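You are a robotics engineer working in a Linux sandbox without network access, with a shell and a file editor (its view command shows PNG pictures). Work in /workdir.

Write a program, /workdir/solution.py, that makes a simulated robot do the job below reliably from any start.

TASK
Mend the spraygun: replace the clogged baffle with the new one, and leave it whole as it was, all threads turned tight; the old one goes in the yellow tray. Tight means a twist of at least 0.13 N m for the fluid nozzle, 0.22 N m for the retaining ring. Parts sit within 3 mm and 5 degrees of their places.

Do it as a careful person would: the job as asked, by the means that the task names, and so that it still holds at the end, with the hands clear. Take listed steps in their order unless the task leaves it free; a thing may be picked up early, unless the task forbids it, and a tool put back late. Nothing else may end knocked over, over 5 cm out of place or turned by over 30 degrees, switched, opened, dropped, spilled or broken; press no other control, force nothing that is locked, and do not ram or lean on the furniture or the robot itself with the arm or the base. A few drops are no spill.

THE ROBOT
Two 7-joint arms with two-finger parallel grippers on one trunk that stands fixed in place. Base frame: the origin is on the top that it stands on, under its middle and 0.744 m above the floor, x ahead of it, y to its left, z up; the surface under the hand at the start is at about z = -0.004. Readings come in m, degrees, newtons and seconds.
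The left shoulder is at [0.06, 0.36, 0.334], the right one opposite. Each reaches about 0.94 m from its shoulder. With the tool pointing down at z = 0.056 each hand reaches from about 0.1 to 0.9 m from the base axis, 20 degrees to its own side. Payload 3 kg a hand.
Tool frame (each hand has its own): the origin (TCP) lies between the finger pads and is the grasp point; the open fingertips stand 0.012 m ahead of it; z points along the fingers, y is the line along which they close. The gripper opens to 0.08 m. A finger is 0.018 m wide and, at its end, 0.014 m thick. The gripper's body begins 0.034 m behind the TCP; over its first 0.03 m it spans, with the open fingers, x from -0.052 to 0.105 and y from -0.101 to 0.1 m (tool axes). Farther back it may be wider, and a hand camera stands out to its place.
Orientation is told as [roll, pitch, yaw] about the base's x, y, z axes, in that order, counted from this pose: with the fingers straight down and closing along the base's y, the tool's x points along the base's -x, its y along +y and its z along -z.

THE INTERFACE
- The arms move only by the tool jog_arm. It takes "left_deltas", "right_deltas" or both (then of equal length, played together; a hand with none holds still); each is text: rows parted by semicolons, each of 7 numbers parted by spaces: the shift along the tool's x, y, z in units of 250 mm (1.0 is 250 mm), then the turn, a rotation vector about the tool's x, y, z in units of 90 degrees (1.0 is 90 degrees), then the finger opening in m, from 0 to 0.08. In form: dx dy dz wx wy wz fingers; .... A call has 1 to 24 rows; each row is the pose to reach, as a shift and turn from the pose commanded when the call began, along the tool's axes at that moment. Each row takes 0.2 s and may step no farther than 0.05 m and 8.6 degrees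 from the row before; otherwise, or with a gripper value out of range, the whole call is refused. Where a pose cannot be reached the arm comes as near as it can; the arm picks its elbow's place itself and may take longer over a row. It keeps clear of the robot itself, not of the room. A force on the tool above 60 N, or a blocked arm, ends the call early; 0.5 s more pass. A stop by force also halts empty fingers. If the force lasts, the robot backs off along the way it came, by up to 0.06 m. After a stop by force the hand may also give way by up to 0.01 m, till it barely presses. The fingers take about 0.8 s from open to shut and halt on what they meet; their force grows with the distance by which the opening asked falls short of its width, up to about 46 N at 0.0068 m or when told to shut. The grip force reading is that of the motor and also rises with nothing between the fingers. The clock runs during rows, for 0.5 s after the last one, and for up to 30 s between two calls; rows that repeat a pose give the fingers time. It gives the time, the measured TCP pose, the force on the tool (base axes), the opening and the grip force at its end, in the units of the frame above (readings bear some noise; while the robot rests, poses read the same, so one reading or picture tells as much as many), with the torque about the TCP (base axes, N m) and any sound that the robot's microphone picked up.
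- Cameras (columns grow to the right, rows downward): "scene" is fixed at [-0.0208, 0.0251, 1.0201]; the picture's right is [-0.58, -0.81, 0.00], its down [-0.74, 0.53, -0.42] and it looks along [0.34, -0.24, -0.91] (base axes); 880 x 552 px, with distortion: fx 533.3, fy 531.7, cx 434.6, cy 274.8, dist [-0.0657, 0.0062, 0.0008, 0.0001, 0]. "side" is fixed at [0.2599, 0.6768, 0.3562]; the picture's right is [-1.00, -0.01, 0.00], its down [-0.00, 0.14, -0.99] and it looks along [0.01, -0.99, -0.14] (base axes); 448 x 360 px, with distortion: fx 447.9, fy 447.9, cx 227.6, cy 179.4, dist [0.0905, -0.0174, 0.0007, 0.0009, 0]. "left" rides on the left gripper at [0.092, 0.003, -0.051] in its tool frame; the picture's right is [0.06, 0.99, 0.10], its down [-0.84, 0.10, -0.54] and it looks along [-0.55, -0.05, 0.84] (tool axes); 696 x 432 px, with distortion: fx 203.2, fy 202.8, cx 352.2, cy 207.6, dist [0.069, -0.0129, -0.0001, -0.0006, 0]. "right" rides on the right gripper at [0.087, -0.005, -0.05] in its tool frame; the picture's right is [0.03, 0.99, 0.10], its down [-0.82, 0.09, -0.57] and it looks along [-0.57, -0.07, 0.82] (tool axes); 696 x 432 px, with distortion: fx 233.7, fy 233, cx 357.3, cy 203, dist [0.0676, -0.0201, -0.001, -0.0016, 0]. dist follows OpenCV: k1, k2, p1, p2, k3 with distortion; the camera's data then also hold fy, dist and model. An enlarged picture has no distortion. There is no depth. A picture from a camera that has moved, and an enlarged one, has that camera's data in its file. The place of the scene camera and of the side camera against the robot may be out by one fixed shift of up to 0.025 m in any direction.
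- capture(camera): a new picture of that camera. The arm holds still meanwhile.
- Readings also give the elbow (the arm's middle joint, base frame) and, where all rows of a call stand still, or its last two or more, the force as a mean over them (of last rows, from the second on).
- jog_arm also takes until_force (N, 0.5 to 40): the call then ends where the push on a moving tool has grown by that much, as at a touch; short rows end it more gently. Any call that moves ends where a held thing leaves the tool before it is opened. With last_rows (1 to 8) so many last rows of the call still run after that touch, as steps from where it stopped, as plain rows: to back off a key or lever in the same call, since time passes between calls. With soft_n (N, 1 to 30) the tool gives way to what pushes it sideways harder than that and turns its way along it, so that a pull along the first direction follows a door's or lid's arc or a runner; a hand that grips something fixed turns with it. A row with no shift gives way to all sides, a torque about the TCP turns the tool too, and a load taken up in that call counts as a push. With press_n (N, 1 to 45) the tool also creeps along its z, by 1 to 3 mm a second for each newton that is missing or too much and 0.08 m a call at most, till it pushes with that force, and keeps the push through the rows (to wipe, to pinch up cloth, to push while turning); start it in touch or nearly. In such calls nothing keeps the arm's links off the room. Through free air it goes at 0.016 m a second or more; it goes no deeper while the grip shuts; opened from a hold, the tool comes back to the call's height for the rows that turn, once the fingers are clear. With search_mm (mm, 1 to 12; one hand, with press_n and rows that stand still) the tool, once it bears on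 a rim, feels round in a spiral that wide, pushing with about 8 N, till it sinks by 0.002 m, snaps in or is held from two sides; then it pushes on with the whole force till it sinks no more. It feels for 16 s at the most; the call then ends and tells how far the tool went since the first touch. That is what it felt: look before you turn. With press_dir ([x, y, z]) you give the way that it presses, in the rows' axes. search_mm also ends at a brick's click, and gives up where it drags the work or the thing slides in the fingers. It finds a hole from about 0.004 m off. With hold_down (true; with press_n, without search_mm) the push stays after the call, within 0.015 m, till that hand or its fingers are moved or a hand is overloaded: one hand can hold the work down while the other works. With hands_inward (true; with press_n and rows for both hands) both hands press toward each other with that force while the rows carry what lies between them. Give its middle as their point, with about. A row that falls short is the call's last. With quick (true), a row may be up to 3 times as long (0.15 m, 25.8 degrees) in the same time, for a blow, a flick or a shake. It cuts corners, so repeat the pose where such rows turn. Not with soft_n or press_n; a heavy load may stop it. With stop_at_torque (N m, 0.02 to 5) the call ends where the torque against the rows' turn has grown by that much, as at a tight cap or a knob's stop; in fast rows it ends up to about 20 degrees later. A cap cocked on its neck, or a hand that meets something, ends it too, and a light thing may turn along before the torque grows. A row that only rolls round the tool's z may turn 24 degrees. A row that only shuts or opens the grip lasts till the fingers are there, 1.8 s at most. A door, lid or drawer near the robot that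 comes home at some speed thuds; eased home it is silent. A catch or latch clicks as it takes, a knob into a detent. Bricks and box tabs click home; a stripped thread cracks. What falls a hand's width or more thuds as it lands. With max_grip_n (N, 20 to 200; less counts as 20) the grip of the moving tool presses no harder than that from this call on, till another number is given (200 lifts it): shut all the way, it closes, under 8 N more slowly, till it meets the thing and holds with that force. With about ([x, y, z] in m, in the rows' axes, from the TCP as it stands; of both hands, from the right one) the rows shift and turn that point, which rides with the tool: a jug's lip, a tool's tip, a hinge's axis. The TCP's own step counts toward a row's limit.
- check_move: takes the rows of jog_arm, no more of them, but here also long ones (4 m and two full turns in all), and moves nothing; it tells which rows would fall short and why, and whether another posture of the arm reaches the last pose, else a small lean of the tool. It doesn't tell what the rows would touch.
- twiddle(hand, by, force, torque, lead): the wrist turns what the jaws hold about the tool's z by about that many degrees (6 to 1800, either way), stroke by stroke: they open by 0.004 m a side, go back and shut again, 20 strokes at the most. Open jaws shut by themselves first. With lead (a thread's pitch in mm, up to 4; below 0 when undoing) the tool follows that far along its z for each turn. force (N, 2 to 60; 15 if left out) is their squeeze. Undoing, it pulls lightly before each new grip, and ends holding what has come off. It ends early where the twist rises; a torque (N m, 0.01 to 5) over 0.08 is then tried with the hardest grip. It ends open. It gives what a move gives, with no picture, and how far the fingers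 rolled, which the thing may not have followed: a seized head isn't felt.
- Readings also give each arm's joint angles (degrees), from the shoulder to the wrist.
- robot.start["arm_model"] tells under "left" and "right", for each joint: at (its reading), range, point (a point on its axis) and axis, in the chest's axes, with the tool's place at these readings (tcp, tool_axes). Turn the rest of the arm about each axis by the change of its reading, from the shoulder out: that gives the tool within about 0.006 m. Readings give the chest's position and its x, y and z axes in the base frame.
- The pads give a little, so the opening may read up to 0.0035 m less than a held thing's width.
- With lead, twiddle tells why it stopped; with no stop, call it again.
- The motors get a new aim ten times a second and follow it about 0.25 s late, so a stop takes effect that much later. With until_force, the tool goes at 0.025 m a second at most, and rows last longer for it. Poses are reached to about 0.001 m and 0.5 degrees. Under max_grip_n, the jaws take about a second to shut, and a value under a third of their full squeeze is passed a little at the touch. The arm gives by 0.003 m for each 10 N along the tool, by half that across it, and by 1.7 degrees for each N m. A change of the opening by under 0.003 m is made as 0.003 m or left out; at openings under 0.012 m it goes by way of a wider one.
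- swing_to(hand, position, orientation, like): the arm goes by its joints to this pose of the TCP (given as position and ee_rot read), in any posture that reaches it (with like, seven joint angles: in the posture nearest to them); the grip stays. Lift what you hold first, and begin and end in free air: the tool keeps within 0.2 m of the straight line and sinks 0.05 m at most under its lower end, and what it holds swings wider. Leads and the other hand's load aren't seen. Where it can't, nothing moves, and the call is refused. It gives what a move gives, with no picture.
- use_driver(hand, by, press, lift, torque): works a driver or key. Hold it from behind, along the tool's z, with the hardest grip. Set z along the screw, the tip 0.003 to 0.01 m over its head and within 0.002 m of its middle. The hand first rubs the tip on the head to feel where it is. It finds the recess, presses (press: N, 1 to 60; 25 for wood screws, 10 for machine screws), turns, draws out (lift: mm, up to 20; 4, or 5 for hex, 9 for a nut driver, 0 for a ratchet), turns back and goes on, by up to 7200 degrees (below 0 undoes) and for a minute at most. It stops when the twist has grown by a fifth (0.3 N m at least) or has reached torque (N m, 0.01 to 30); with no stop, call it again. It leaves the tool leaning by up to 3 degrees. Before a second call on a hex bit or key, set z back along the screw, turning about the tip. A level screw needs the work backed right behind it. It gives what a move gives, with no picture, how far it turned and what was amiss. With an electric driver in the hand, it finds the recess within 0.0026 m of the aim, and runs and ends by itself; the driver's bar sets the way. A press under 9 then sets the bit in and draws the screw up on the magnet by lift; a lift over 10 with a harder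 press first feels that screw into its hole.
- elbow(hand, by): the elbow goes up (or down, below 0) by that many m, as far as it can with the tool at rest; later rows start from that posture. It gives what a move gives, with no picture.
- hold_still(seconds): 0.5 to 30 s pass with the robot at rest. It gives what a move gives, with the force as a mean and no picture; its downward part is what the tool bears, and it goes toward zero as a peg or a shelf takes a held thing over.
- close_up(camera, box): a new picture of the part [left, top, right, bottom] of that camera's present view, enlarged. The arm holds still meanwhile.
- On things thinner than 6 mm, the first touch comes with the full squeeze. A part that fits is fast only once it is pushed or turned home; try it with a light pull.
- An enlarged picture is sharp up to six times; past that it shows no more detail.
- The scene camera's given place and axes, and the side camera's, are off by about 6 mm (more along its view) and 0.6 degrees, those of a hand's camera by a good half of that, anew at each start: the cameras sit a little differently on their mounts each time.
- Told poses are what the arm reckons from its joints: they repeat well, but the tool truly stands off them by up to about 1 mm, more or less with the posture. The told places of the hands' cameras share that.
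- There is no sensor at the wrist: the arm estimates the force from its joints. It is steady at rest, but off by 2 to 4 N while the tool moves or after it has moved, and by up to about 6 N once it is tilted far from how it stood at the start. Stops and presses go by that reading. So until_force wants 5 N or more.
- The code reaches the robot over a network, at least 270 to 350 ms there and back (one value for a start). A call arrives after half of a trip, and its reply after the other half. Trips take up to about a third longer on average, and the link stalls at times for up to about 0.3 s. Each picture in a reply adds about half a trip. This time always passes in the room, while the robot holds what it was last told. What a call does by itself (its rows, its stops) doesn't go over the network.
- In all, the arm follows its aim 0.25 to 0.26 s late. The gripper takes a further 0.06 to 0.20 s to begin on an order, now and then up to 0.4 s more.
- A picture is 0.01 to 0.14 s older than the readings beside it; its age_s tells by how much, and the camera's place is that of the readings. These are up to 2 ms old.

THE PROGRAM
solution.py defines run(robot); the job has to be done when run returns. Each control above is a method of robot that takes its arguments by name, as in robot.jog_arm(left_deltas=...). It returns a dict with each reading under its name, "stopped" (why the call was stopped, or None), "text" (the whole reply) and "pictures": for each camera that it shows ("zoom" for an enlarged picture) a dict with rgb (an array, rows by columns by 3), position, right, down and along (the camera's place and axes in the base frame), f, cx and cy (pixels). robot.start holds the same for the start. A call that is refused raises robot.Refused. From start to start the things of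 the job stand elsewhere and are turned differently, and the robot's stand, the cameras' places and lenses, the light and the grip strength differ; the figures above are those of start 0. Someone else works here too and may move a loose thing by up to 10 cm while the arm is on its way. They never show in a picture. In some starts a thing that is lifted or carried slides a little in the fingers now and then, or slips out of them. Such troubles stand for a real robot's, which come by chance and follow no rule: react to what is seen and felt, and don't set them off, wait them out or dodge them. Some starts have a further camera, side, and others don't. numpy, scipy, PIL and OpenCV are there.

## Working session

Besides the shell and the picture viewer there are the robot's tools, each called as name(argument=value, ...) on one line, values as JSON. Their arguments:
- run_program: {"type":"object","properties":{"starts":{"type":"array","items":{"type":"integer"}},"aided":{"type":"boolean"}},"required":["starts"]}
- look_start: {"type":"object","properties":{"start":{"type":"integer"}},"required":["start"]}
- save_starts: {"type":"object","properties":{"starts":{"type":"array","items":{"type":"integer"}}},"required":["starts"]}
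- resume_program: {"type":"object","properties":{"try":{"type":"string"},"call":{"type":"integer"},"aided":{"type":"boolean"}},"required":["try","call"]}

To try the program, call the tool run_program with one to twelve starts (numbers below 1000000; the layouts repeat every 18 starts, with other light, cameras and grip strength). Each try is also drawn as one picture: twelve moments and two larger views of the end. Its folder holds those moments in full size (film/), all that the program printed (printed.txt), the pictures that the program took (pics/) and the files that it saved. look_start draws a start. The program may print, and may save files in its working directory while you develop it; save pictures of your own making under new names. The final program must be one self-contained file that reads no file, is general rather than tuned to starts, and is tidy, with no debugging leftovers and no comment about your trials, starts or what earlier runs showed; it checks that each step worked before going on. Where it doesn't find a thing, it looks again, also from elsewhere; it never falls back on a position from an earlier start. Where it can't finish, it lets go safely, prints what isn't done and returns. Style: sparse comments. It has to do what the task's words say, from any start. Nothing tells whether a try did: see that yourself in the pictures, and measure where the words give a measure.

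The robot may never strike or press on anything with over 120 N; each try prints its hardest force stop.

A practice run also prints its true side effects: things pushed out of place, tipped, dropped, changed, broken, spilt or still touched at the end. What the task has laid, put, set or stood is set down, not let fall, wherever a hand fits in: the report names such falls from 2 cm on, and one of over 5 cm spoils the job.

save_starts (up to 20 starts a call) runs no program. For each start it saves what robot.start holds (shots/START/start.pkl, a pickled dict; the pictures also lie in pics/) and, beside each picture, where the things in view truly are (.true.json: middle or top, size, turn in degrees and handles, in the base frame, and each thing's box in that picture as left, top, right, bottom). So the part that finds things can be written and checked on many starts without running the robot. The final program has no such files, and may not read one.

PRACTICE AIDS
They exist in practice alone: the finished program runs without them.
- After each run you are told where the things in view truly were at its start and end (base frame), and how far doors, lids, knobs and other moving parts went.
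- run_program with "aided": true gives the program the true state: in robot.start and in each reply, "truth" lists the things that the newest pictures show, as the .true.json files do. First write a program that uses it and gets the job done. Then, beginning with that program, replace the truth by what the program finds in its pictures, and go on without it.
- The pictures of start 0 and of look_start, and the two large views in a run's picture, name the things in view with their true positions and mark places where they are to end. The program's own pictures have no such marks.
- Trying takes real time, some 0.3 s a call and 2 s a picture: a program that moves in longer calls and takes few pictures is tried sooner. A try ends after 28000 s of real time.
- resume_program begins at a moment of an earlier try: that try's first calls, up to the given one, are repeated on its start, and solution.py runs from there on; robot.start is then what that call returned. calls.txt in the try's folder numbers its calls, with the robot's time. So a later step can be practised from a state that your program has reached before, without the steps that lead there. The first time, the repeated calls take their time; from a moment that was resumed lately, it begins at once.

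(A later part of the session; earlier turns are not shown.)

```bash
cd /workdir && cat dev/src/e_*.py
```

```text
# ---------------------------------------------------------------- the bench

CELL = 0.002
NECK_HEIGHT, BLOCK_HEIGHT, PLATE_HEIGHT = 0.137, 0.014, 0.009
GUN_BOXES = [((0.017, -0.044, 0), (0.129, 0.044, PLATE_HEIGHT)), ((0.045, -0.03, 0), (0.1, 0.03, 0.095)),
             ((-0.062, -0.017, 0.025), (0.168, 0.017, 0.125))]
TRAY_SIZE, TRAY_FLOOR = np.array([0.126, 0.096, 0.024]), 0.004
EASEL_RUN, EASEL_RISE, EASEL_DEPTH = 0.362, 0.627, 0.46


def plan_grid(centre, half_x, half_y, z):
    xs, ys = (middle + np.arange(-half, half, CELL) for middle, half in zip(centre, (half_x, half_y)))
    return grid(xs, ys, [z]).reshape(len(xs), len(ys), 3)


def work_area(z):
    return plan_grid((0.3, 0), 0.46, 0.66, z)


def smoothed(plan, sigma):
    return cv2.GaussianBlur(plan.astype(np.float32), (0, 0), sigma / CELL)


def peaks(plan, points, apart, least):
    """(height, point) of a map's peaks, the highest first."""
    tops = (plan == ndimage.maximum_filter(plan, 2 * round(apart / CELL) + 1)) & (plan > least)
    return sorted(zip(plan[tops], points[tops]), key=lambda peak: -peak[0])


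class Bench:
    """What stands on the table, as far as it has been seen."""

    def __init__(self):
        self.table, self.scale = 0.0, 1.05
        self.gun = self.tray = None
        self.easel = []
        self.ring = Part("retaining ring", RING_SHAPE, BLUE, 38.5, tip=11, seat=-7, leans=(0, 90, 180),
                         thread=Thread(1.25, 4.5, 0.38))
        self.cap = Part("air cap", CAP_SHAPE, BRASS, 24.4, tip=5.5, seat=10.3, period=180, leans=(0, 95, 180))
        self.nozzle = Part("fluid nozzle", NOZZLE_SHAPE, STEEL, 16.8, tip=11.8, foot=8.7, seat=1.6, leans=(95,),
                           thread=Thread(1.0, 2.7, 0.22))
        self.old, self.new = (Part(name, BAFFLE_SHAPE, colour, 24.7, tip=2.2, period=30, leans=(0, 90), grip=25)
                              for name, colour in (("clogged baffle", RED), ("new baffle", WHITE)))
        self.parts = [self.ring, self.cap, self.nozzle, self.old, self.new]
        self.head = Part("gun's head", Shape.stack((CAP_SHAPE, self.cap.seat), (RING_SHAPE, self.ring.seat)), BLUE,
                         period=180)
        self.block = Part("nozzle rest", BLOCK_SHAPE, WOOD, period=180)

    def seat(self, part, gun=None):
        gun = gun or self.gun
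        return Body(part.shape, gun.on_axis(part.seat), self.head.body.axes, self.scale)

    def on_gun(self, body):
        return level_gap(body.middle, self.gun.origin) < 0.02 and abs(body.middle[2] - self.gun.origin[2]) < 0.07

    def fitted(self):
        return [part for part in self.parts if part.body and self.on_gun(part.body)]

    def stacked(self, part):
        """A part, and those that stand on it or under it."""
        return [other for other in self.parts if other.body and level_gap(other.body.middle, part.body.middle) < 0.014
                and self.on_gun(other.body) == self.on_gun(part.body)]

    def in_tray(self, point, margin=0.0):
        return self.tray is not None and np.all(np.abs((point - self.tray.centre) @ self.tray.axes)[:2]
                                                < TRAY_SIZE[:2] / 2 - margin)

    def gun_solids(self):
        foot = self.gun.origin - UP * NECK_HEIGHT * self.scale
        return [Solid.between(*box, foot, self.gun.axes, self.scale) for box in GUN_BOXES] + [
            Solid.post(self.gun.on_axis(-30), 0.015 * self.scale, 0.028 * self.scale)]

    def block_solids(self):
        top = self.block.body
        return [Solid.between((-0.027, -0.018, -BLOCK_HEIGHT), (0.027, 0.018, -0.001), top.origin, top.axes,
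                              self.scale)] if top else []

    def posts(self, parts):
        return [Solid.post(part.body.on_axis(part.shape.low), (part.shape.radius - 1) * self.scale * MM,
                           (part.shape.high - part.shape.low - 2) * self.scale * MM, part.body.axes)
                for part in parts if part.body]

    def solids(self, skip=()):
        """What a hand must keep clear of, but for the robot itself."""
        return ((self.gun_solids() if self.gun else []) + self.block_solids() + self.easel + [self.tray] * bool(self.tray)
                + self.posts(part for part in self.parts if part not in skip))

    def floor(self, point):
        """The point on the table, or on the low thing there, under a point."""
        tops = [self.table + TRAY_FLOOR * self.in_tray(point)]
        tops += [solid.centre[2] + solid.half[2] for solid in self.gun_solids()[:1] + self.block_solids() + FOOTPLATES
                 if solid.distance(np.array([*point[:2], solid.centre[2]])) < 0]
        return np.array([*point[:2], max(tops)])

    def lies(self, part, point):
        """The ways in which a part can rest at about a point."""
        if part is self.block:
            return part.resting(np.array([*point[:2], self.table + BLOCK_HEIGHT * self.scale]), self.scale)
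        bodies = part.resting(self.floor(point), self.scale)
        for rest in (self.block, self.new, self.old):
            if part is self.nozzle and rest.body and level_gap(rest.body.origin, point) < 0.03:
                bodies.append(Body(part.shape, rest.body.on_axis(rest.shape.high - part.foot), scale=self.scale))
        return [body for body in bodies if not self.on_gun(body)]

    def head_places(self, views):
        """Where blue and brass lie together in the most views."""
        points = work_area(self.table + (NECK_HEIGHT + 0.017) * self.scale)
        plans = []
        for view in views:
            tones = view.tones(points)
            plans.append(np.sqrt(smoothed(BLUE.mask(tones), 0.014) * smoothed(BRASS.mask(tones), 0.014)))
        spread = [ndimage.maximum_filter(np.minimum(plan, 0.2), round(0.09 / CELL)) for plan in plans]
        found = [(height, point, i) for i, plan in enumerate(plans)
                 for height, point in peaks((plan == ndimage.maximum_filter(plan, 21)) * (plan > 0.08)
                                            * (plan + sum(spread) - spread[i]), points, 0.02, 0.08)]
        return sorted(found, key=lambda item: -item[0])

    def likely_places(self, part, views):
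        """Patches of a part's colour and size that stand out on most sides."""
        radius = part.shape.radius * self.scale * MM
        points = work_area(self.table + 0.01)
        known = [other.body.middle for other in self.parts + [self.block] if other.body and other is not part]
        tall = self.easel[:1] + self.gun_solids()[1:] + self.posts(self.fitted()) + MAST + PEDESTALS
        found = []
        for i, view in enumerate(views):
            plan, coloured = np.log(view.sample(points) + np.float32(15)), part.colour.mask(view.tones(points))
            sides = []
            for side in map(heading, range(0, 360, 30)):
                def at(share, layer):
                    return np.roll(layer, np.rint(side[:2] * share * radius / CELL).astype(int), (0, 1))
                sides.append(np.max([np.abs(at(share, plan) - at(1.7, plan)).max(-1) * at(share, coloured)
                                     * (at(1.7, plan)[..., 1] > 3) for share in (0.3, 0.8)], axis=0))
            score = smoothed(np.sort(np.minimum(sides, 0.4), axis=0)[1:7].mean(0), CELL)
            clutter = view.without(tall).sample(points).max(-1) == 0
            for height, point in peaks(score * np.where(clutter, 0.3, 1), points, 1.5 * radius, 0.03)[:20]:
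                taken = any(np.linalg.norm(point - other) < 0.018 for other in known)
                far = max(0, level_gap(point, (part.body or self.gun).origin) - 0.25)
                found.append((height * 0.3 ** taken / (1 + 8 * far), point, i))
        return sorted(((height + 0.5 * sum(other[0] for other in found if other[2] != i and level_gap(other[1], point) < 0.02),
                        point, i) for height, point, i in found), key=lambda item: -item[0])

    def find_gun(self, head, views):
        """The gun points from its head toward the dark plate of its stand."""
        plate = grid(np.linspace(0.022, 0.124, 18), np.linspace(-0.039, 0.039, 14), [PLATE_HEIGHT - NECK_HEIGHT])
        yaws = np.arange(0, 360, 2.0)
        points = np.array([head.origin + plate * head.scale @ turn(UP * yaw).T for yaw in yaws])
        tones = [view.without(MAST + FOOTPLATES + PEDESTALS).tones(points) for view in views]
        score = sum(DARK.mask(t).mean(1) - BARE.mask(t).mean(1) for t in tones)
        yaw = yaws[np.argmax(ndimage.gaussian_filter1d(score, 2, mode="wrap"))]
        to_horns = wrap(head.yaw - yaw, 180)
        self.gun = Body(NECK_SHAPE, head.origin, turn(UP * (yaw + to_horns * (abs(to_horns) < 20))), head.scale)

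    def find_tray(self, views, near=None):
        z = self.table + TRAY_SIZE[2] / 2
        points = work_area(z) if near is None else plan_grid(near, 0.22, 0.22, z)
        tones = [view.tones(points) for view in views]
        yellow = np.mean([cv2.morphologyEx(YELLOW.mask(t).astype(np.float32), cv2.MORPH_CLOSE, np.ones((7, 7)))
                          for t in tones], axis=0)
        bare = np.mean([BARE.mask(t) for t in tones], axis=0, dtype=np.float32)
        steps = np.arange(-48, 49) * CELL
        offsets = grid(steps, steps, [0]).reshape(97, 97, 3)
        best = (0.3, None)
        for yaw in range(0, 180, 4):
            outside = Solid((0, 0, 0), (*TRAY_SIZE[:2] / 2, 1), turn(UP * yaw), 0.012).distance(offsets)
            inner = np.clip(0.5 - outside / 0.012, 0, 1)
            rim = np.clip(1 - np.abs(outside - 0.014) / 0.008, 0, 1)
            score = (cv2.filter2D(yellow, -1, (inner - rim) / inner.sum())
                     - cv2.filter2D(bare, -1, 0.5 * inner / inner.sum()))
            cell = np.unravel_index(score.argmax(), score.shape)
            if score[cell] > best[0]:
                best = (score[cell], Solid(points[cell], TRAY_SIZE / 2, turn(UP * yaw), 0.012, wall=0.006))
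        self.tray = best[1] or self.tray
        return best[1] is not None

    def find_easel(self, views):
        """Fits the leaning sheet of the leaflet, starting from straight edges on the table."""
        rim = along_edges([(-0.5, 0, 0), (0.5, 0, 0), (0.5, EASEL_RUN, EASEL_RISE), (-0.5, EASEL_RUN, EASEL_RISE)], 0.06)
        face = grid(np.linspace(-0.47, 0.47, 9), np.linspace(0.05, 0.95, 6)) @ [[1, 0, 0], [0, EASEL_RUN, EASEL_RISE]]
        points = plan_grid(self.gun.origin, 0.6, 0.6, self.table)
        sheets = []
        for view in views:
            plan = cv2.cvtColor(view.sample(points), cv2.COLOR_RGB2GRAY)
            for line in cv2.createLineSegmentDetector(scale=0.5).detect(plan)[0].reshape(-1, 2, 2):
                a, b = points[0, 0] + np.c_[line[:, ::-1], [0, 0]] * CELL
                along = unit(b - a) * np.sign(np.cross(b - a, a - self.gun.origin)[2])
                if 0.08 < level_gap(a, b) < 0.5 and abs(wrap(bearing(along) - self.gun.yaw, 180)) < 40:
                    sheets += [((a + b) / 2 + along * shift, turn(UP * bearing(along)), width)
                               for width in np.arange(0.38, 0.465, 0.012) for shift in np.arange(-0.2, 0.2, 0.01)
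                               if abs(shift) < (width - level_gap(a, b)) / 2 + 0.02]
        if not sheets:
            return
        origins, axes, widths = (np.array(column) for column in zip(*sheets))
        rims, tangents, faces = (np.einsum("nij,mj->nmi", axes, p) * widths[:, None, None] for p in (*rim, face))
        score = 0
        for view in views:
            edges, open_view = Edges(view), view.without(MAST + PEDESTALS + FOOTPLATES)
            field = edges.field * (cv2.erode(open_view.rgb.max(-1), np.ones((7, 7))) > 0)[..., None]
            uv, normals = edges.outline(origins[:, None] + rims, tangents)
            codes = view.sample(origins[:, None] + rims, cv2.GaussianBlur(field, (0, 0), 2))
            tones = open_view.tones(origins[:, None] + faces)
            score += 7 * widths * (codes * direction_code(normals[..., 0], normals[..., 1])).sum(-1).mean(1)
            score += 0.2 * (tones[..., 2] > 1.25).mean(1) - 0.3 * BARE.mask(tones).mean(1)
        origin, axes, width = sheets[score.argmax()]
        if score.max() > 0.3:
            slope = axes @ turn(X_AXIS * np.degrees(np.arctan2(EASEL_RISE, EASEL_RUN)))
            self.easel = [Solid.between((-0.52, -0.02, -0.25), (0.52, 0.73, 0.01), origin, slope, width),
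                          Solid.between((-0.52, 0.25, 0), (0.52, EASEL_DEPTH, 0.45), origin, axes, width)]

    def free_spots(self, views):
        """Bare places on the table near the gun."""
        points = plan_grid(self.gun.origin, 0.3, 0.3, self.table)
        bare = np.mean([smoothed(BARE.mask(view.tones(points)), 0.02) ** 4 for view in views], axis=0)
        points, bare = points[::8, ::8].reshape(-1, 3), bare[::8, ::8].ravel()
        return points[bare > min(0.5, 0.7 * bare.max())]
```

```bash
cd /workdir && cat dev/src/f_*.py
```

```text
# ---------------------------------------------------------------- moving among the things

LOOKOUTS = [(0.40, 0.40, 0.45, -100, 12), (0.42, 0.24, 0.43, -150, 10), (0.32, 0.26, 0.43, -35, 15)]
ASIDE, READY = (0.30, 0.66, 0.46, 6, 0), (0.38, 0.06, 0.44, -88, 0)
HIGH = 0.42
YAWS = range(0, 360, 15)
TILTS = (0, -10, 10, -18, 20, -26, 30, 40, 48)
AMPLE, SCANT = 0.02, 0.003


def way_to(pose, rise, back):
    """From a hover along the fingers, then straight down to the pose."""
    above = shifted(pose, UP * rise)
    return [shifted(above, -back * tool_axes(pose)[:, 2]), above, pose]


def gaps(clouds, solids):
    """How near each cloud of points comes to any of the solids."""
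    middles = clouds.mean(1)
    reach = np.linalg.norm(clouds[0] - middles[0], axis=1).max() + AMPLE
    least = np.full(len(clouds), AMPLE)
    for solid in solids:
        near = (solid.distance(middles) < reach) & (least > -AMPLE)
        if near.any():
            least[near] = np.minimum(least[near], solid.distance(clouds[near]).min(1))
    return least


def crowding(room):
    return 120 * max(0, 1 - room / AMPLE) ** 2


class Hands:
    """Both arms; one works while the other stands aside."""

    def __init__(self, robot, bench):
        readings = dict(robot.start)
        self.bench = bench
        self.arms = [Arm(robot, side, readings) for side in ("left", "right")]
        self.working = self.arms[0]
        self.failures = []
        self.random = np.random.default_rng(0)
        self.ready = {arm: arm.chain.upright(arm.mirrored(READY)).q for arm in self.arms}
        self.frame = {arm: [solid.padded(0.008) for solid in PEDESTALS] + [
            Solid.rod(*ends, radius + 0.012)
            for ends, radius in zip(other.chain.upright(other.mirrored(ASIDE)).links, Chain.RADII)]
            for arm, other in (self.arms, self.arms[::-1])}

    def room(self, arm, poses, opening, solids, hold=None):
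        """The hand's clearance at each pose; the fingers need much less of it."""
        points, axes = np.array(poses)[:, None, :3], np.array([tool_axes(pose).T for pose in poses])
        solids, hand = solids + MAST + self.frame[arm], points + HAND_SKIN @ axes
        least = [2 * (hand[..., 2].min(1) - self.bench.table), gaps(hand, solids),
                 3 * gaps(points + finger_skin(opening) @ axes, solids)]
        if hold:
            least.append(gaps(points + hold.world(hold.shape.skin[::4]) @ axes, solids))
        return np.min(least, axis=0)

    def slack(self, arm, postures, solids):
        """The arm's clearance in each posture; nearness to a joint's end counts as a lack of it."""
        links = np.array([posture.links for posture in postures])
        balls = np.linspace(links[:, 2:, 0], links[:, 2:, 1], 4, axis=2)
        shoulder = np.linalg.norm(balls[..., None, :] - links[:, None, None, 0], axis=-1).min(-1) - 0.085
        apart = np.min([shoulder, balls[..., 2] - self.bench.table]
                       + [solid.distance(balls) for solid in solids + MAST + self.frame[arm]], axis=0)
        return np.minimum((apart.min(2) - Chain.RADII[2:]).min(1), [0.002 * (posture.spare + 3) for posture in postures])

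    def sees(self, arm, pose, point, solids):
        ahead = (point - pose[:3]) @ tool_axes(pose)
        if not (0.035 < ahead[2] < 0.21 and np.hypot(*ahead[:2]) < 0.8 * ahead[2]):
            return False
        eye = arm.camera.told_at(pose[:3], tool_axes(pose)).origin
        return gaps(point + np.outer(np.linspace(0.15, 1, 25), eye - point)[None], solids + MAST)[0] > 0.006

    def doubt(self, arm, pose):
        """What it costs to be near a pose that has let the arm down before."""
        offsets = [(pose - failed) / [0.03, 0.03, 0.05, 40, 20] for other, failed in self.failures if other is arm]
        return sum(20 * np.exp(-offset[:3] @ offset[:3]) + 60 * np.exp(-offset @ offset) for offset in offsets)

    def ranked(self, arm, ways, opening, skip, target, each=3):
        """(cost, way) of the best few ways for each tilt, the cheapest first."""
        ways = [[make_pose(pose[:3], *arm.unwound(way[-1])[3:]) for pose in way] for way in ways]
        if not ways:
            return []
        solids, kept = self.bench.solids(skip), []
        rooms = self.room(arm, np.vstack(ways), opening, solids).reshape(len(ways), -1).min(1)
        rated = [(way[0][4] ** 2 / 20 + ((way[0][3] - arm.chain.easy_yaw(way[-1])) / 40) ** 2 + crowding(room)
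                  + 50 * (not self.sees(arm, way[0], target, solids)) + self.doubt(arm, way[-1]), way)
                 for room, way in zip(rooms, ways) if room > SCANT]
        for cost, way in sorted(rated, key=lambda item: item[0]):
            if sum(abs(other[0][4] - way[0][4]) < 3 and total < cost + 20 for total, other in kept) < each:
                postures = arm.chain.trace(self.ready[arm], arm.steps([arm.mirrored(READY), way[0]], 0.1, 35) + way)
                slack = self.slack(arm, postures[-len(way):], solids).min()
                if slack > SCANT:
                    kept.append((cost + crowding(slack), way))
        kept.sort(key=lambda item: item[0])
        return [(cost, way) for i, (cost, way) in enumerate(kept)
                if sum(abs(other[0][4] - way[0][4]) < 3 for _, other in kept[:i]) < each]

    def detours(self, start, goal):
        """Routes that go up, across and down, and then ones that stray."""
        low = max(start[2], goal[2])
        for height in [low] + [z for z in (0.13, 0.24, 0.3, 0.37) if z > low + 0.02]:
            yield [at_height(start, height), at_height(goal, height), goal]
        for spread in np.linspace(0.03, 0.12, 70):
            vias = [start + (goal - start) * share + self.random.normal(0, spread, 5) * [1, 1, 0, 0, 0]
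                    for share in (0, 0.5, 1)]
            heights = [self.random.uniform(via[2], max(low, 0.15 + 2.5 * spread)) for via in vias]
            vias[1][0] += spread
            yield [*map(at_height, vias, heights), goal]

    def routes(self, arm, q, start, way, opening, load=None, hold=None):
        """Clear routes to the start of a way, each with the joint angles there."""
        solids = self.bench.solids([load])
        for route in self.detours(start, way[0]):
            poses = np.array([start] + arm.steps([start, *route], 0.022, 12))
            covered = np.r_[0, np.cumsum(np.linalg.norm(np.diff(poses[:, :3], axis=0), axis=1))]

            def clear(room):
                ramps = np.minimum(room[0] + 0.04 * covered, max(room[-1], SCANT) + 0.04 * (covered[-1] - covered))
                return np.all(room > np.minimum(ramps, AMPLE) - SCANT)

            if clear(self.room(arm, poses, opening, solids, hold)):
                postures = arm.chain.trace(q, [*poses, *way[1:]])
                slack = self.slack(arm, postures, solids)
                if clear(slack[:len(poses)]) and slack[-len(way):].min() > 0:
                    yield route, postures[len(poses) - 1].q

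    def travel(self, arm, way, onward=None, part=None, hold=None):
        """Goes to the start of a way if the robot can follow it, and can then carry the part along the way onward."""
        self.use(arm)
        failing = way
        routes = self.routes(arm, arm.read("joint angles"), arm.pose, way, arm.width, arm.load, arm.load and arm.load.hold)
        for route, q in islice(routes, 2):
            if arm.can_follow(route + way[1:]):
                failing = onward
                if not onward or any(arm.can_follow(route + more + onward[1:]) for more, _ in
                                     islice(self.routes(arm, q, way[0], onward, part.width * MM, part, hold), 2)):
                    arm.move(*route, stride=0.025 if arm.load else 0.04)
                    return True
        self.failures.append((arm, failing[-1]))
        return False

    def send(self, arm, left_pose):
        """Takes an arm to a high pose given for the left one, or to its mirror image."""
        pose = arm.mirrored(left_pose)
        if arm.point[2] < HIGH and not any(self.travel(arm, [arm.mirrored(READY)]) for _ in range(4)):
            raise Trouble(f"the {arm.side} arm found no way up")
        return np.linalg.norm(arm.point - pose[:3]) < 0.01 or arm.swing(pose)

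    def use(self, arm):
        other = self.arms[arm is self.arms[0]]
        if arm is not self.working or other.point[2] > HIGH:
            self.send(other, ASIDE)
        self.working = arm
        if arm.point[2] > HIGH:
            self.send(arm, READY)

    def switching(self, arm):
        return 35 * (arm is not self.working and self.working.point[2] < HIGH)

    def rise(self):
        for arm in self.arms:
            if arm.point[2] < HIGH + 0.01:
                arm.move(at_height(arm.pose, HIGH + 0.02))

    def viewpoint(self, point, solids, arms):
        options = [(np.inf, None, None)]
        for back in (0.07, 0.13, 0.19):
            for arm in sorted(arms, key=lambda other: other is not self.working):
                extra = 300 * (back - 0.07) + self.switching(arm)
                if all(option[0] > extra for option in options):
                    ways = [way_to(make_pose(point, yaw, tilt), 0, back)[:1] for yaw in YAWS for tilt in (0, -20, 25)]
                    ways = [way for way in ways if self.sees(arm, way[0], point, solids)]
                    options += [(cost + extra, arm, way) for cost, way in self.ranked(arm, ways, arm.width, (), point, 1)]
        return min(options, key=lambda option: option[0])[1:]

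    def peer_at(self, point, skip, arms):
        """Brings the camera of one of the arms to where it sees a point from near; gives that arm."""
        solids = self.bench.solids(skip)
        for arm in arms:
            if self.sees(arm, arm.pose, point, solids):
                return arm
        for _ in range(5):
            arm, way = self.viewpoint(point, solids, arms)
            if arm is None or self.travel(arm, way):
                return arm
        return None

    def back_off(self):
        """After trouble: frees the working hand from whatever it is at."""
        arm = self.working
        if not arm.load:
            arm.open(max(arm.width + 0.012, 0.03))
        solids, hold = self.bench.solids([arm.load]), arm.load and arm.load.hold
        ends = [arm.pose] + [shifted(arm.pose, 0.06 * way) for way in (UP, -arm.axes[:, 2])]
        rooms = self.room(arm, ends, arm.width, solids, hold)
        if rooms[0] < AMPLE or arm.point[2] < 0.05:
            arm.follow([ends[1 + rooms[1:].argmax()]], 0.008)
```

```bash
cd /workdir && sed -n 1,330p dev/src/g_*.py
```

```text
# ---------------------------------------------------------------- looking

SEEN = 0.33


class Eyes:
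    def __init__(self, robot, bench, hands):
        self.bench, self.hands = bench, hands
        self.cameras = [Camera(robot, "scene")] + [arm.camera for arm in hands.arms]
        self.spots = None

    def survey(self, lookout=None):
        """A picture from each camera, with the empty hands at a lookout if one is given."""
        for arm in sorted(self.hands.arms, key=lambda arm: arm is not self.hands.working):
            if lookout and not arm.load:
                self.hands.send(arm, lookout)
                arm.open()
        return [camera.capture() for camera in self.cameras]

    def take_stock(self):
        """Finds the gun and the things round it, and trues the cameras up on the gun's head."""
        bench, hands = self.bench, self.hands
        hands.rise()
        table = plan_grid((0.27, 0), 0.18, 0.3, bench.table)
        for camera, view in zip(self.cameras, self.survey(LOOKOUTS[0])):
            colours = view.without(MAST + PEDESTALS).sample(table).reshape(-1, 3)
            camera.grey = np.median(colours[colours.min(1) > 0], axis=0)
        pads = [arm.camera.sight_pads() for arm in hands.arms]
        views = self.find_head()
        bench.find_gun(bench.head.body, views)
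        bench.find_easel(views)
        heads = {arm: self.measure_head(arm, sightings) for arm, sightings in zip(hands.arms, pads)}
        heads = {arm: head for arm, head in heads.items() if head}
        if not heads:
            raise Trouble("no hand got a close look at the gun's head")
        first, last = list(heads.values())[0], list(heads.values())[-1]
        bench.scale = (first.scale + last.scale) / 2
        bench.head.body = Body(first.shape, (first.origin + last.origin) / 2,
                               turn(UP * (first.yaw + wrap(last.yaw - first.yaw, 180) / 2)), bench.scale)
        bench.table = bench.head.body.origin[2] - NECK_HEIGHT * bench.scale
        for arm, head in heads.items():
            arm.gun = Body(NECK_SHAPE, head.origin, scale=bench.scale)
        for part in (bench.old, bench.nozzle, bench.cap, bench.ring):
            part.body = bench.seat(part, bench.head.body)
        self.survey(LOOKOUTS[0])
        self.align_scene()
        views = self.survey()
        bench.find_gun(bench.head.body, views)
        bench.find_easel(views)
        bench.find_tray(views)
        self.spots = bench.free_spots(views)
        self.find_among(bench.block, [place for place in bench.likely_places(bench.block, views)
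                                      if level_gap(place[1], bench.gun.origin) < 0.35 and not bench.in_tray(place[1])][:4])

    def align_scene(self):
        head, scene = self.bench.head, self.cameras[0]
        view = scene.close_up(head.body.middle, 0.085)
        seen = view and spot(view, [head.body], head.colour, 0.055, view.axes[:, 2], 0, (0, 0, 0))
        if seen and seen.support > SEEN:
            scene.correction[:3] += scene.told().axes.T @ (head.body.origin - seen.body.origin)

    def sight_head(self, camera, point, within):
        """The head stands the higher over the table, the bigger the gun is."""
        bench, view = self.bench, camera.close_up(point, 0.04 + within)
        if view is None:
            return None
        ray, guesses = unit(point - view.origin), []
        for scale in (1.05, 0.9, 0.95, 1.0, 1.1, 1.15):
            body = Body(bench.head.shape, UP * (bench.table + NECK_HEIGHT * scale), scale=scale)
            middle = point + ray * (body.middle[2] - point[2]) / ray[2]
            guesses += bench.head.spun(body.moved(middle - body.middle))
        seen = spot(view, guesses, bench.head.colour, within, UP, 0.004, (0, 0, 0))
        return seen if seen.support > SEEN else None

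    def find_head(self):
        for lookout in LOOKOUTS:
            places = self.bench.head_places(self.survey(lookout))[:6]
            for _, point, i in sorted(places, key=lambda place: 0.2 * (place[2] == 0) - place[0]):
                seen = self.sight_head(self.cameras[i], point, 0.025)
                if seen:
                    self.bench.head.body, self.bench.scale = seen.body, seen.body.scale
                    self.align_scene()
                    return self.survey()
        raise Trouble("the spray gun was not found")

    def measure_head(self, arm, pads):
        """Views the head from three sides, and solves for its place and size and the camera's error."""
        hands, camera, head = self.hands, arm.camera, self.bench.head.body
        sightings = []
        for height, sides in ((0.13, (-50, 0, 50)), (0.07, (-100, -70, -40)), (0.07, (0, 20, -20)), (0.07, (100, 70, 40))):
            poses = [make_pose(head.middle + UP * height, arm.chain.easy_yaw(head.middle) + side) for side in sides]
            if not any(hands.ranked(arm, [[pose]], arm.width, (), head.middle) and hands.travel(arm, [pose])
                       for pose in poses):
                return None
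            seen = self.sight_head(camera, head.middle, 0.2 * height)
            if seen:
                head = seen.body
                sightings.append((seen.edges, seen.edges.view, camera.told().axes))
        if len(sightings) < 3:
            return None

        def scene(x):
            body = head.moved(x[6:9], UP * x[9], x[10])
            return [(edges, camera.nudged(view, axes, x), *(pad or [body])) for edges, view, axes, *pad in sightings + pads]

        x = refine(scene, [0.002] * 3 + [0.4] * 3 + [0.005] * 3 + [5, 0.04], blurs=(8, 6, 4, 3, 2, 2, 1.4, 1, 1, 0.8))
        head = scene(x)[0][2]
        if min(edges.support(head) for edges, _, _ in sightings) < SEEN:
            return None
        camera.correction += x[:6]
        return head

    def screens(self, part):
        bench = self.bench
        return ([bench.gun] + [other.body for other in bench.parts if other.body and other is not part]
                + bench.block_solids() * (part is not bench.block))

    def sight_loose(self, camera, part, point, within):
        view = camera.close_up(point, part.shape.radius * MM + 0.014 + within)
        return view and spot(view, self.bench.lies(part, point), part.colour, within, UP, 0.3 * MM, (1, 1, 8),
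                             self.screens(part))

    def sight_on_gun(self, arm, part):
        seat = self.bench.seat(part, arm.gun)
        view = arm.camera.close_up(seat.middle + UP * 0.004, seat.reach + 0.012)
        guesses = part.spun(seat) + [seat.moved(UP * 0.006, 20 * heading(side)) for side in range(0, 360, 45)]
        return spot(view, guesses, part.colour, 0.014, unit((view.origin - seat.origin) * [1, 1, 0]), 0.15 * MM,
                    (4, 4, 10), self.screens(part))

    def look_at(self, part, arm=None):
        """Looks from near whether a part is about where it was last seen, and just how it lies."""
        bench, hands = self.bench, self.hands
        arm = hands.peer_at(part.body.middle, bench.stacked(part), [arm] if arm else hands.arms)
        if arm is None:
            return False
        if bench.on_gun(part.body):
            seen = self.sight_on_gun(arm, part)
        else:
            seen = self.sight_loose(arm.camera, part, part.body.middle, 0.014)
        if seen.support > SEEN:
            part.body = seen.body
        return seen.support > SEEN

    def look_in_hand(self, arm):
        part = arm.load
        view = arm.camera.in_tool_frame(arm.camera.close_up(arm.carried(part.hold).middle, part.hold.reach + 0.01))
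        ray = unit(part.hold.middle - view.origin)
        guesses = [part.hold.moved(ray * depth * MM, Y_AXIS * pitch)
                   for depth in (0, -4, 4) for pitch in (0, -8, 8, -16, 16, -28, 28)]
        seen = spot(view, guesses, part.colour, 0.01, ray, 0.002, (1, 8, 3), finger_solids(arm.width))
        if seen.support > 0.8 * SEEN:
            part.hold = seen.body

    def find_among(self, part, places):
        best = Sighting(SEEN, None, None)
        for _, point, i in places:
            seen = self.sight_loose(self.cameras[i], part, point, 0.018)
            if seen and seen.support > best.support:
                best = seen
            if best.support > 0.48:
                break
        part.body = best.body or part.body
        return best.body is not None

    def locate(self, part):
        """Looks for a part where it should be, or under where it fell, and then all over."""
        bench, last = self.bench, part.body
        guesses = [last] * bool(last)
        if part.fallen:
            guesses = [bench.seat(part)] * int(level_gap(last.middle, bench.gun.origin) < 0.03)
            last = last.moved(UP * (bench.floor(last.middle)[2] - last.bottom))
            guesses, part.fallen = guesses + [last], False
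        for part.body in guesses:
            if self.look_at(part):
                return
        tried = []
        for lookout in LOOKOUTS:
            views = self.survey(lookout)
            bench.find_tray(views)
            places = sorted(bench.likely_places(part, views), key=lambda place: -place[0] * 0.6 ** sum(
                level_gap(place[1], point) < 0.02 for _, point, _ in tried))[:8]
            if self.find_among(part, places) and self.look_at(part):
                return
            tried, part.body = tried + places, last
        raise Trouble(f"the {part.name} was not found")

    def find_tray(self):
        if not any(self.bench.find_tray(self.survey(lookout)) for lookout in LOOKOUTS):
            raise Trouble("the yellow tray was not found")


# ---------------------------------------------------------------- places for a part

class Place:
    """Somewhere to put a part: it may be set down at these leans, and goes in by depth."""

    leans, depth, slack = (0, -12, 12, -24, 24), 0.0, 0.004

    def __init__(self, eyes, part, cost=0):
        self.eyes, self.bench, self.part, self.cost = eyes, eyes.bench, part, cost

    def neighbours(self):
        return []

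    def yaws(self, hold, tilt):
        return YAWS

    def pose(self, hold, point, yaw, tilt):
        axes = tool_axes(make_pose(point, yaw, tilt))
        lift = self.part.shape.radius * hold.scale * MM * np.hypot(*(axes @ hold.axes[:, 2])[:2])
        return make_pose(point + UP * lift - axes @ hold.on_axis(self.part.foot), yaw, tilt)

    def way(self, pose):
        return way_to(pose, 0.016, 0.05)

    def ways(self, arm, hold):
        tilts = [wrap(upright_tilt(hold) + lean) for lean in self.leans]
        tilts = [tilt for tilt in tilts if -50 < tilt < 68 and abs(tilt) <= abs(tilts[0]) + 0.1]
        return [(point, [self.way(self.pose(hold, point, yaw, tilt)) for tilt in tilts for yaw in self.yaws(hold, tilt)])
                for point in self.points(arm)]

    def expected(self, held):
        """How the part will stand once it is let go."""
        foot = held.on_axis(self.part.foot)
        foot[2] -= self.part.shape.radius * held.scale * MM * np.sin(np.radians(held.lean))
        axes = turn(unit(np.cross(held.axes[:, 2], UP)) * held.lean) @ held.axes
        return Body(held.shape, foot - UP * self.part.foot * held.scale * MM, axes, held.scale)


def upright_tilt(hold):
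    return np.degrees(np.arctan2(hold.axes[0, 2], -hold.axes[2, 2]))


class OnTable(Place):
    def points(self, arm):
        bench, spots = self.bench, self.eyes.spots
        tall = bench.gun_solids() + bench.easel + MAST + PEDESTALS
        cost = np.linalg.norm((spots - bench.gun.origin)[:, :2], axis=1)
        for solids, height, wanted in ((tall, 0.05, 0.13), (bench.solids([self.part]) + FOOTPLATES, 0.005, 0.075)):
            cost += 8 * np.maximum(wanted - np.min([solid.distance(spots + UP * height) for solid in solids], axis=0), 0)
        cost += 5 * np.maximum(np.abs(np.linalg.norm((spots - arm.chain.points[0])[:, :2], axis=1) - 0.5) - 0.15, 0)
        cost += 5 * np.maximum(0.14 - spots[:, 0], 0) + [bench.in_tray(spot) for spot in spots]
        first = spots[cost.argmin()]
        return [first, spots[(cost + (np.linalg.norm(spots - first, axis=1) < 0.05)).argmin()]]

    def confirm(self, arm, point):
        view = arm.camera.capture()
        tones = view.tones(plan_grid(point, 0.022, 0.022, point[2]))
        if (tones[..., 1] > 0.3).mean() > 0.15 or tones[..., 2].std() > 0.2 * tones[..., 2].mean():
            self.eyes.spots = self.eyes.spots[np.linalg.norm(self.eyes.spots - point, axis=1) > 0.05]

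    def holds(self, body):
        return not self.bench.on_gun(body)


class Elsewhere(OnTable):
    def __init__(self, eyes, part):
        super().__init__(eyes, part)
        self.origin = part.body.origin

    def holds(self, body):
        return level_gap(body.origin, self.origin) > 0.03


class OnItsSide(OnTable):
    leans = (90, -90, 75, -75, 105, -105)

    def ways(self, arm, hold):
        self.leans = sorted(self.leans, key=lambda lean: (abs(lean) != 90, abs(wrap(upright_tilt(hold) + lean))))
        return super().ways(arm, hold)

    def expected(self, held):
        return held


class InTray(Place):
    def points(self, arm):
        if self.bench.tray is None:
            self.eyes.find_tray()
        tray = self.bench.tray
        return [self.bench.floor(tray.centre + tray.axes[:, 0] * shift) for shift in (0, -0.025, 0.025)]

    def confirm(self, arm, point):
        bench, tray = self.bench, self.bench.tray
        if not bench.find_tray([arm.camera.capture()], point) or level_gap(bench.tray.centre, tray.centre) > 0.02:
            self.eyes.find_tray()
        else:
            bench.tray = tray

    def holds(self, body):
        return self.bench.in_tray(body.middle, 0.008) and body.bottom < self.bench.table + 0.012


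class InRest(Place):
    """The nozzle stands with its stem in the hole of another thing."""

    leans, depth, slack = (0, -8, 8, -16, 16), 0.01, 0.003

    def __init__(self, eyes, rest, cost=0):
        super().__init__(eyes, eyes.bench.nozzle, cost)
        self.rest = rest

    def neighbours(self):
        return [self.rest]

    def points(self, arm):
        body = self.rest.body
        return [body.on_axis(body.shape.high)] if body and body.lean < 10 and not self.bench.on_gun(body) else []

    def confirm(self, arm, point):
        if not self.eyes.look_at(self.rest, arm):
            self.rest.body = None

    def holds(self, body):
        bench = self.bench
        return not bench.on_gun(body) and (self.rest is bench.new or bench.new not in bench.stacked(self.part))


class OnGun(Place):
    leans, slack = (0,), 0.0018

    def __init__(self, eyes, part):
        super().__init__(eyes, part)
        self.start = (part.thread.length if part.thread else 0) * self.bench.scale * MM
        top = max([NECK_SHAPE.high] + [other.seat + other.shape.high for other in self.neighbours() if other is not part])
        self.depth = (top - part.seat) * self.bench.scale * MM - self.start

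    def neighbours(self):
        return self.bench.fitted()
```

```bash
cd /workdir && sed -n '331,$p' dev/src/g_*.py
```

```text
    def points(self, arm):
        return [self.bench.seat(self.part, arm.gun).on_axis(self.part.foot) + UP * self.start] if arm.gun else []

    def yaws(self, hold, tilt):
        if self.part is not self.bench.cap:
            return YAWS
        yaw = self.bench.head.body.yaw - bearing(tool_axes(make_pose(UP, 0, tilt)) @ hold.axes[:, 0])
        return [yaw, yaw + 180]

    def way(self, pose):
        return way_to(pose, max(self.depth + 0.02, 0.05), 0.015)

    def confirm(self, arm, point):
        pass

    def holds(self, body):
        off = body.origin - self.bench.seat(self.part, self.eyes.hands.working.gun).origin
        turned = abs(wrap(body.yaw - self.bench.head.body.yaw, 180)) * (self.part is self.bench.cap)
        return np.hypot(*off[:2]) < 0.0025 and -0.002 < off[2] < self.start + 0.002 and body.lean < 6 and turned < 3


# ---------------------------------------------------------------- the job

Setting = namedtuple("Setting", "cost way place point")


class Job:
    ATTEMPTS = 9

    def __init__(self, robot):
        self.robot, self.bench = robot, Bench()
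        self.hands = Hands(robot, self.bench)
        self.eyes = Eyes(robot, self.bench, self.hands)

    def opening(self, part):
        return part.width * self.bench.scale * MM + 0.013

    def grasp(self, part, yaw, tilt):
        """The way in to a grip on a part."""
        body, axes = part.body, tool_axes(make_pose(UP, yaw, tilt))
        slant = np.arccos(np.clip(axes[:, 2] @ body.axes[:, 2], -1, 1))
        pad = body.on_axis(part.tip) + body.axes[:, 2] * PAD_HALF * (1 + 0.25 * abs(np.sin(2 * slant)))
        if body.lean > 50 and part is not self.bench.nozzle:
            pad = body.on_axis(6 if body.lean > 135 else 14)
        if self.bench.on_gun(body):
            return OnGun(self.eyes, part).way(make_pose(pad - PAD_MIDDLE * axes[:, 2], yaw, tilt))
        lowest = PAD_HALF * np.abs(axes[2]).sum()
        pad[2] = max(pad[2], self.bench.floor(pad)[2] + lowest + 0.0022)
        return way_to(make_pose(pad - PAD_MIDDLE * axes[:, 2], yaw, tilt), 0.016, 0.05)

    def grasps(self, arm, part, tilts=TILTS):
        body, mounted = part.body, self.bench.on_gun(part.body)
        yaws = [bearing(body.axes[:, 2]) + side for side in (0, 180)] if 15 < body.lean < 165 else YAWS
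        ways = [self.grasp(part, yaw, tilt) for yaw in yaws for tilt in tilts]
        if mounted and not arm.gun:
            return []
        return self.hands.ranked(arm, ways, self.opening(part), self.bench.stacked(part), body.middle)

    @staticmethod
    def hold_at(body, point, axes):
        hold = Body(body.shape, axes.T @ (body.origin - point), axes.T @ body.axes, body.scale)
        hold = hold.moved(twist=np.degrees(np.cross(hold.axes[:, 2], unit(hold.axes[:, 2] * [1, 0, 1]))))
        return hold.moved(-Y_AXIS * hold.middle[1])

    def setting(self, arm, hold, place):
        """The cheapest way to set a held part down at a place."""
        best = Setting(np.inf, None, place, None)
        skip = [place.part] + place.neighbours()
        for rank, (point, ways) in enumerate(place.ways(arm, hold)):
            for cost, way in self.hands.ranked(arm, ways, self.opening(place.part), skip, point, 1):
                cost += place.cost + 15 * rank + 4 * abs(wrap(way[0][4] - upright_tilt(hold), 90))
                if cost < best.cost:
                    best = Setting(cost, way, place, point)
        return best

    def plan(self, part, places, tilts):
        """The cheapest arm and grip from which the part can be set down at one of the places, or None."""
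        best, lowest, known = None, np.inf, {}
        grasps = [(cost + self.hands.switching(arm), arm, way)
                  for arm in self.hands.arms for cost, way in self.grasps(arm, part, tilts)]
        for cost, arm, way in sorted(grasps, key=lambda grasp: grasp[0]):
            hold = self.hold_at(part.body, way[-1][:3], tool_axes(way[-1]))
            if not places:
                return arm, way
            for place in places:
                key = arm, place, round(upright_tilt(hold) / 4), place.yaws(hold, 0)[0]
                if cost + place.cost < lowest:
                    known[key] = known.get(key) or self.setting(arm, hold, place)
                    if cost + known[key].cost < lowest:
                        lowest, best = cost + known[key].cost, (arm, way, known[key].way, part, hold)
        return best

    def reach_for(self, part, places, tilts):
        for _ in range(8):
            plan = self.plan(part, places, tilts)
            if plan is None:
                break
            arm, way = plan[:2]
            arm.open(min(arm.opening, self.opening(part)))
            if self.hands.travel(*plan):
                return arm, way
        raise Trouble(f"no way was found to take the {part.name}")

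    def carry(self, arm, places):
        for _ in range(8):
            best = Setting(np.inf, None, None, None)
            for place in places:
                if place.cost < best.cost:
                    best = min(best, self.setting(arm, arm.load.hold, place), key=lambda setting: setting.cost)
            if best.way is None:
                break
            if self.hands.travel(arm, best.way):
                return best
        raise Trouble(f"no way was found to set the {arm.load.name} down")

    def close_in(self, part, places, tilts=TILTS):
        """Brings open fingers round a part, with a last look from just above it."""
        arm, way = self.reach_for(part, places, tilts)
        before = part.body
        if self.hands.sees(arm, arm.pose, before.middle, self.bench.solids(self.bench.stacked(part))):
            if not self.eyes.look_at(part, arm) or np.linalg.norm(part.body.middle - before.middle) > 0.008:
                raise Trouble(f"the {part.name} has been moved")
        if part.thread and OnGun(self.eyes, part).holds(part.body):
            part.body = Body(part.shape, [*arm.gun.origin[:2], part.body.origin[2]], scale=self.bench.scale)
        way = self.grasp(part, *way[-1][3:])
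        arm.open(self.opening(part))
        arm.move(way[0], stride=0.01)
        if not (arm.ease_to(way[1], 0.005) and arm.ease_to(way[2], 0.004)):
            self.hands.failures.append((arm, way[2]))
            raise Trouble(f"the fingers met something on their way to the {part.name}")
        arm.settle(way[2])
        return arm, way

    def pick(self, part, places):
        threaded = part.thread and OnGun(self.eyes, part).holds(part.body)
        arm, way = self.close_in(part, places, (0,) if threaded else TILTS)
        hold = self.hold_at(part.body, arm.point, arm.axes)
        if threaded:
            for _ in range(3):
                stopped = arm.twiddle(by=-1800, force=60, lead=-part.thread.pitch)[1]
                if stopped:
                    break
            if "come off" not in stopped:
                raise Trouble(f"the {part.name} did not come off its thread")
        elif abs(arm.shut(part.grip) - part.width * self.bench.scale * MM) > 0.004:
            raise Trouble(f"the fingers did not close on the {part.name}")
        arm.load, part.hold, part.body = part, hold, None
        start = arm.pose
        arm.move(shifted(start, way[1][:3] - way[2][:3]), shifted(start, way[0][:3] - way[2][:3]), stride=0.006)

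    def lower(self, arm, place, pose):
        """Lowers the load till it bears on something; tells whether that is as deep as it should go."""
        entry = shifted(pose, UP * (place.depth + 0.004))
        if not arm.ease_to(entry, 0.005):
            return False
        arm.settle(entry)
        for _ in range(3):
            touched = arm.feel(shifted(pose, -UP * (place.slack + 0.004)), 0.0015 + place.depth / 40)
            if arm.point[2] < pose[2] + place.slack:
                return touched
            arm.move(at_height(pose, arm.point[2] + 0.002))
        if place.depth:
            arm.stand(8, press_n=9, search_mm=3)
        return arm.point[2] < pose[2] + place.slack

    def put(self, arm, places):
        part = arm.load
        self.eyes.look_in_hand(arm)
        _, way, place, point = self.carry(arm, places)
        place.confirm(arm, point)
        near = [other for other in place.points(arm) if level_gap(other, point) < 0.012]
        if not near:
            raise Trouble(f"the place for the {part.name} has changed")
        lean = way[0][4] - upright_tilt(part.hold)
        self.eyes.look_in_hand(arm)
        tilt = wrap(upright_tilt(part.hold) + lean)
        if abs(tilt - way[0][4]) > 8:
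            raise Trouble(f"the {part.name} has turned in the fingers")
        yaw = way[0][3] + min((wrap(yaw - way[0][3]) for yaw in place.yaws(part.hold, tilt)), key=abs)
        way = place.way(place.pose(part.hold, near[0], yaw, tilt))
        arm.move(way[0], stride=0.01)
        if not (arm.ease_to(way[1], 0.005) and self.lower(arm, place, way[2])):
            self.hands.failures.append((arm, way[2]))
            arm.move(at_height(arm.pose, max(way[1][2], arm.point[2])), way[0], stride=0.006)
            raise Trouble(f"the {part.name} did not go into its place")
        part.body = place.expected(arm.carried(part.hold))
        arm.open(self.opening(part))
        arm.move(way[1], way[0], stride=0.012)

    def bring(self, part, *places):
        """Takes a part to one of the places, by way of others if need be, till it is seen there."""
        hands, stopovers, tries = self.hands, self.stopovers(part), 0
        for attempts_left in range(self.ATTEMPTS, -1, -1):
            try:
                if not hands.working.load:
                    self.eyes.locate(part)
                    if any(place.holds(part.body) for place in places):
                        return
                    if not attempts_left:
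                        break
                    tries = 0
                    self.pick(part, [*places, *stopovers])
                tries += 1
                self.put(hands.working, [*places, *stopovers] if tries % 3 else stopovers)
            except Trouble as trouble:
                self.recover(trouble)
        raise Trouble(f"the {part.name} could not be brought to its place")

    def stopovers(self, part):
        """Places from which a part can be taken anew, with a better grip."""
        bench, eyes = self.bench, self.eyes
        rests = [InRest(eyes, rest, 300) for rest in (bench.block, bench.old)]
        return (rests if part is bench.nozzle else [OnTable(eyes, part, 200)]) + [OnItsSide(eyes, part, 600)]

    def recover(self, trouble):
        print(f"{trouble}; trying again")
        try:
            self.hands.back_off()
        except Trouble as further:
            print(further)

    def tighten(self, part):
        """Screws a part down till it takes the twist twice over, and is seen on its seat."""
        arm, way = self.close_in(part, [], (0,))
        stops = 0
        for _ in range(5):
            rolled, stopped = arm.twiddle(by=90 if stops else 900, force=25, torque=part.thread.torque,
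                                          lead=part.thread.pitch)
            stops = stops * (rolled < 45) + ("torque" in stopped)
            if stops == 2 or arm.point[2] < way[2][2] - part.thread.length * MM - 0.002:
                break
        arm.open(self.opening(part))
        arm.move(at_height(arm.pose, way[0][2]), stride=0.012)
        sunk = self.eyes.look_at(part, arm) and part.body.origin[2] < self.bench.seat(part, arm.gun).origin[2] + 1.3 * MM
        if not (stops and sunk):
            raise Trouble(f"the {part.name} did not turn tight")

    def fit(self, part):
        for attempt in range(3):
            self.bring(part, OnGun(self.eyes, part))
            try:
                return part.thread and self.tighten(part)
            except Trouble as trouble:
                self.recover(trouble)
        raise Trouble(f"the {part.name} is not tight")

    def take_nozzle_out(self):
        """The nozzle waits in its rest or, where no hand gets at that, in the new baffle."""
        bench, eyes = self.bench, self.eyes
        rests = [InRest(eyes, bench.block), InRest(eyes, bench.new, 150)]
        if not self.plan(bench.nozzle, rests, (0,)):
            self.bring(bench.new, Elsewhere(eyes, bench.new))
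        self.bring(bench.nozzle, *rests)

    def fit_baffle(self):
        bench = self.bench
        if bench.new in bench.stacked(bench.nozzle):
            self.bring(bench.nozzle, InRest(self.eyes, bench.old))
        self.fit(bench.new)

    def steps(self):
        bench, eyes = self.bench, self.eyes
        return [("find the gun", eyes.take_stock),
                ("find the new baffle", lambda: eyes.locate(bench.new)),
                ("take the retaining ring off", lambda: self.bring(bench.ring, OnTable(eyes, bench.ring))),
                ("take the air cap off", lambda: self.bring(bench.cap, OnTable(eyes, bench.cap))),
                ("take the fluid nozzle out", self.take_nozzle_out),
                ("put the clogged baffle in the tray", lambda: self.bring(bench.old, InTray(eyes, bench.old))),
                ("fit the new baffle", self.fit_baffle),
                ("fit and tighten the fluid nozzle", lambda: self.fit(bench.nozzle)),
                ("fit the air cap", lambda: self.fit(bench.cap)),
                ("fit and tighten the retaining ring", lambda: self.fit(bench.ring))]

    def leave(self):
        """Sets down what is still held, and takes the hands clear."""
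        for _ in range(4):
            try:
                arm = self.hands.working
                if arm.load:
                    self.put(arm, self.stopovers(arm.load))
                return self.hands.send(arm, ASIDE)
            except Trouble as trouble:
                self.recover(trouble)


def run(robot):
    job = Job(robot)
    steps = job.steps()
    try:
        while steps:
            steps[0][1]()
            print(f"done: {steps.pop(0)[0]}")
    except (Trouble, robot.Refused) as trouble:
        print(f"stopped: {trouble}")
        print("not done: " + "; ".join(name for name, _ in steps))
    job.leave()
```

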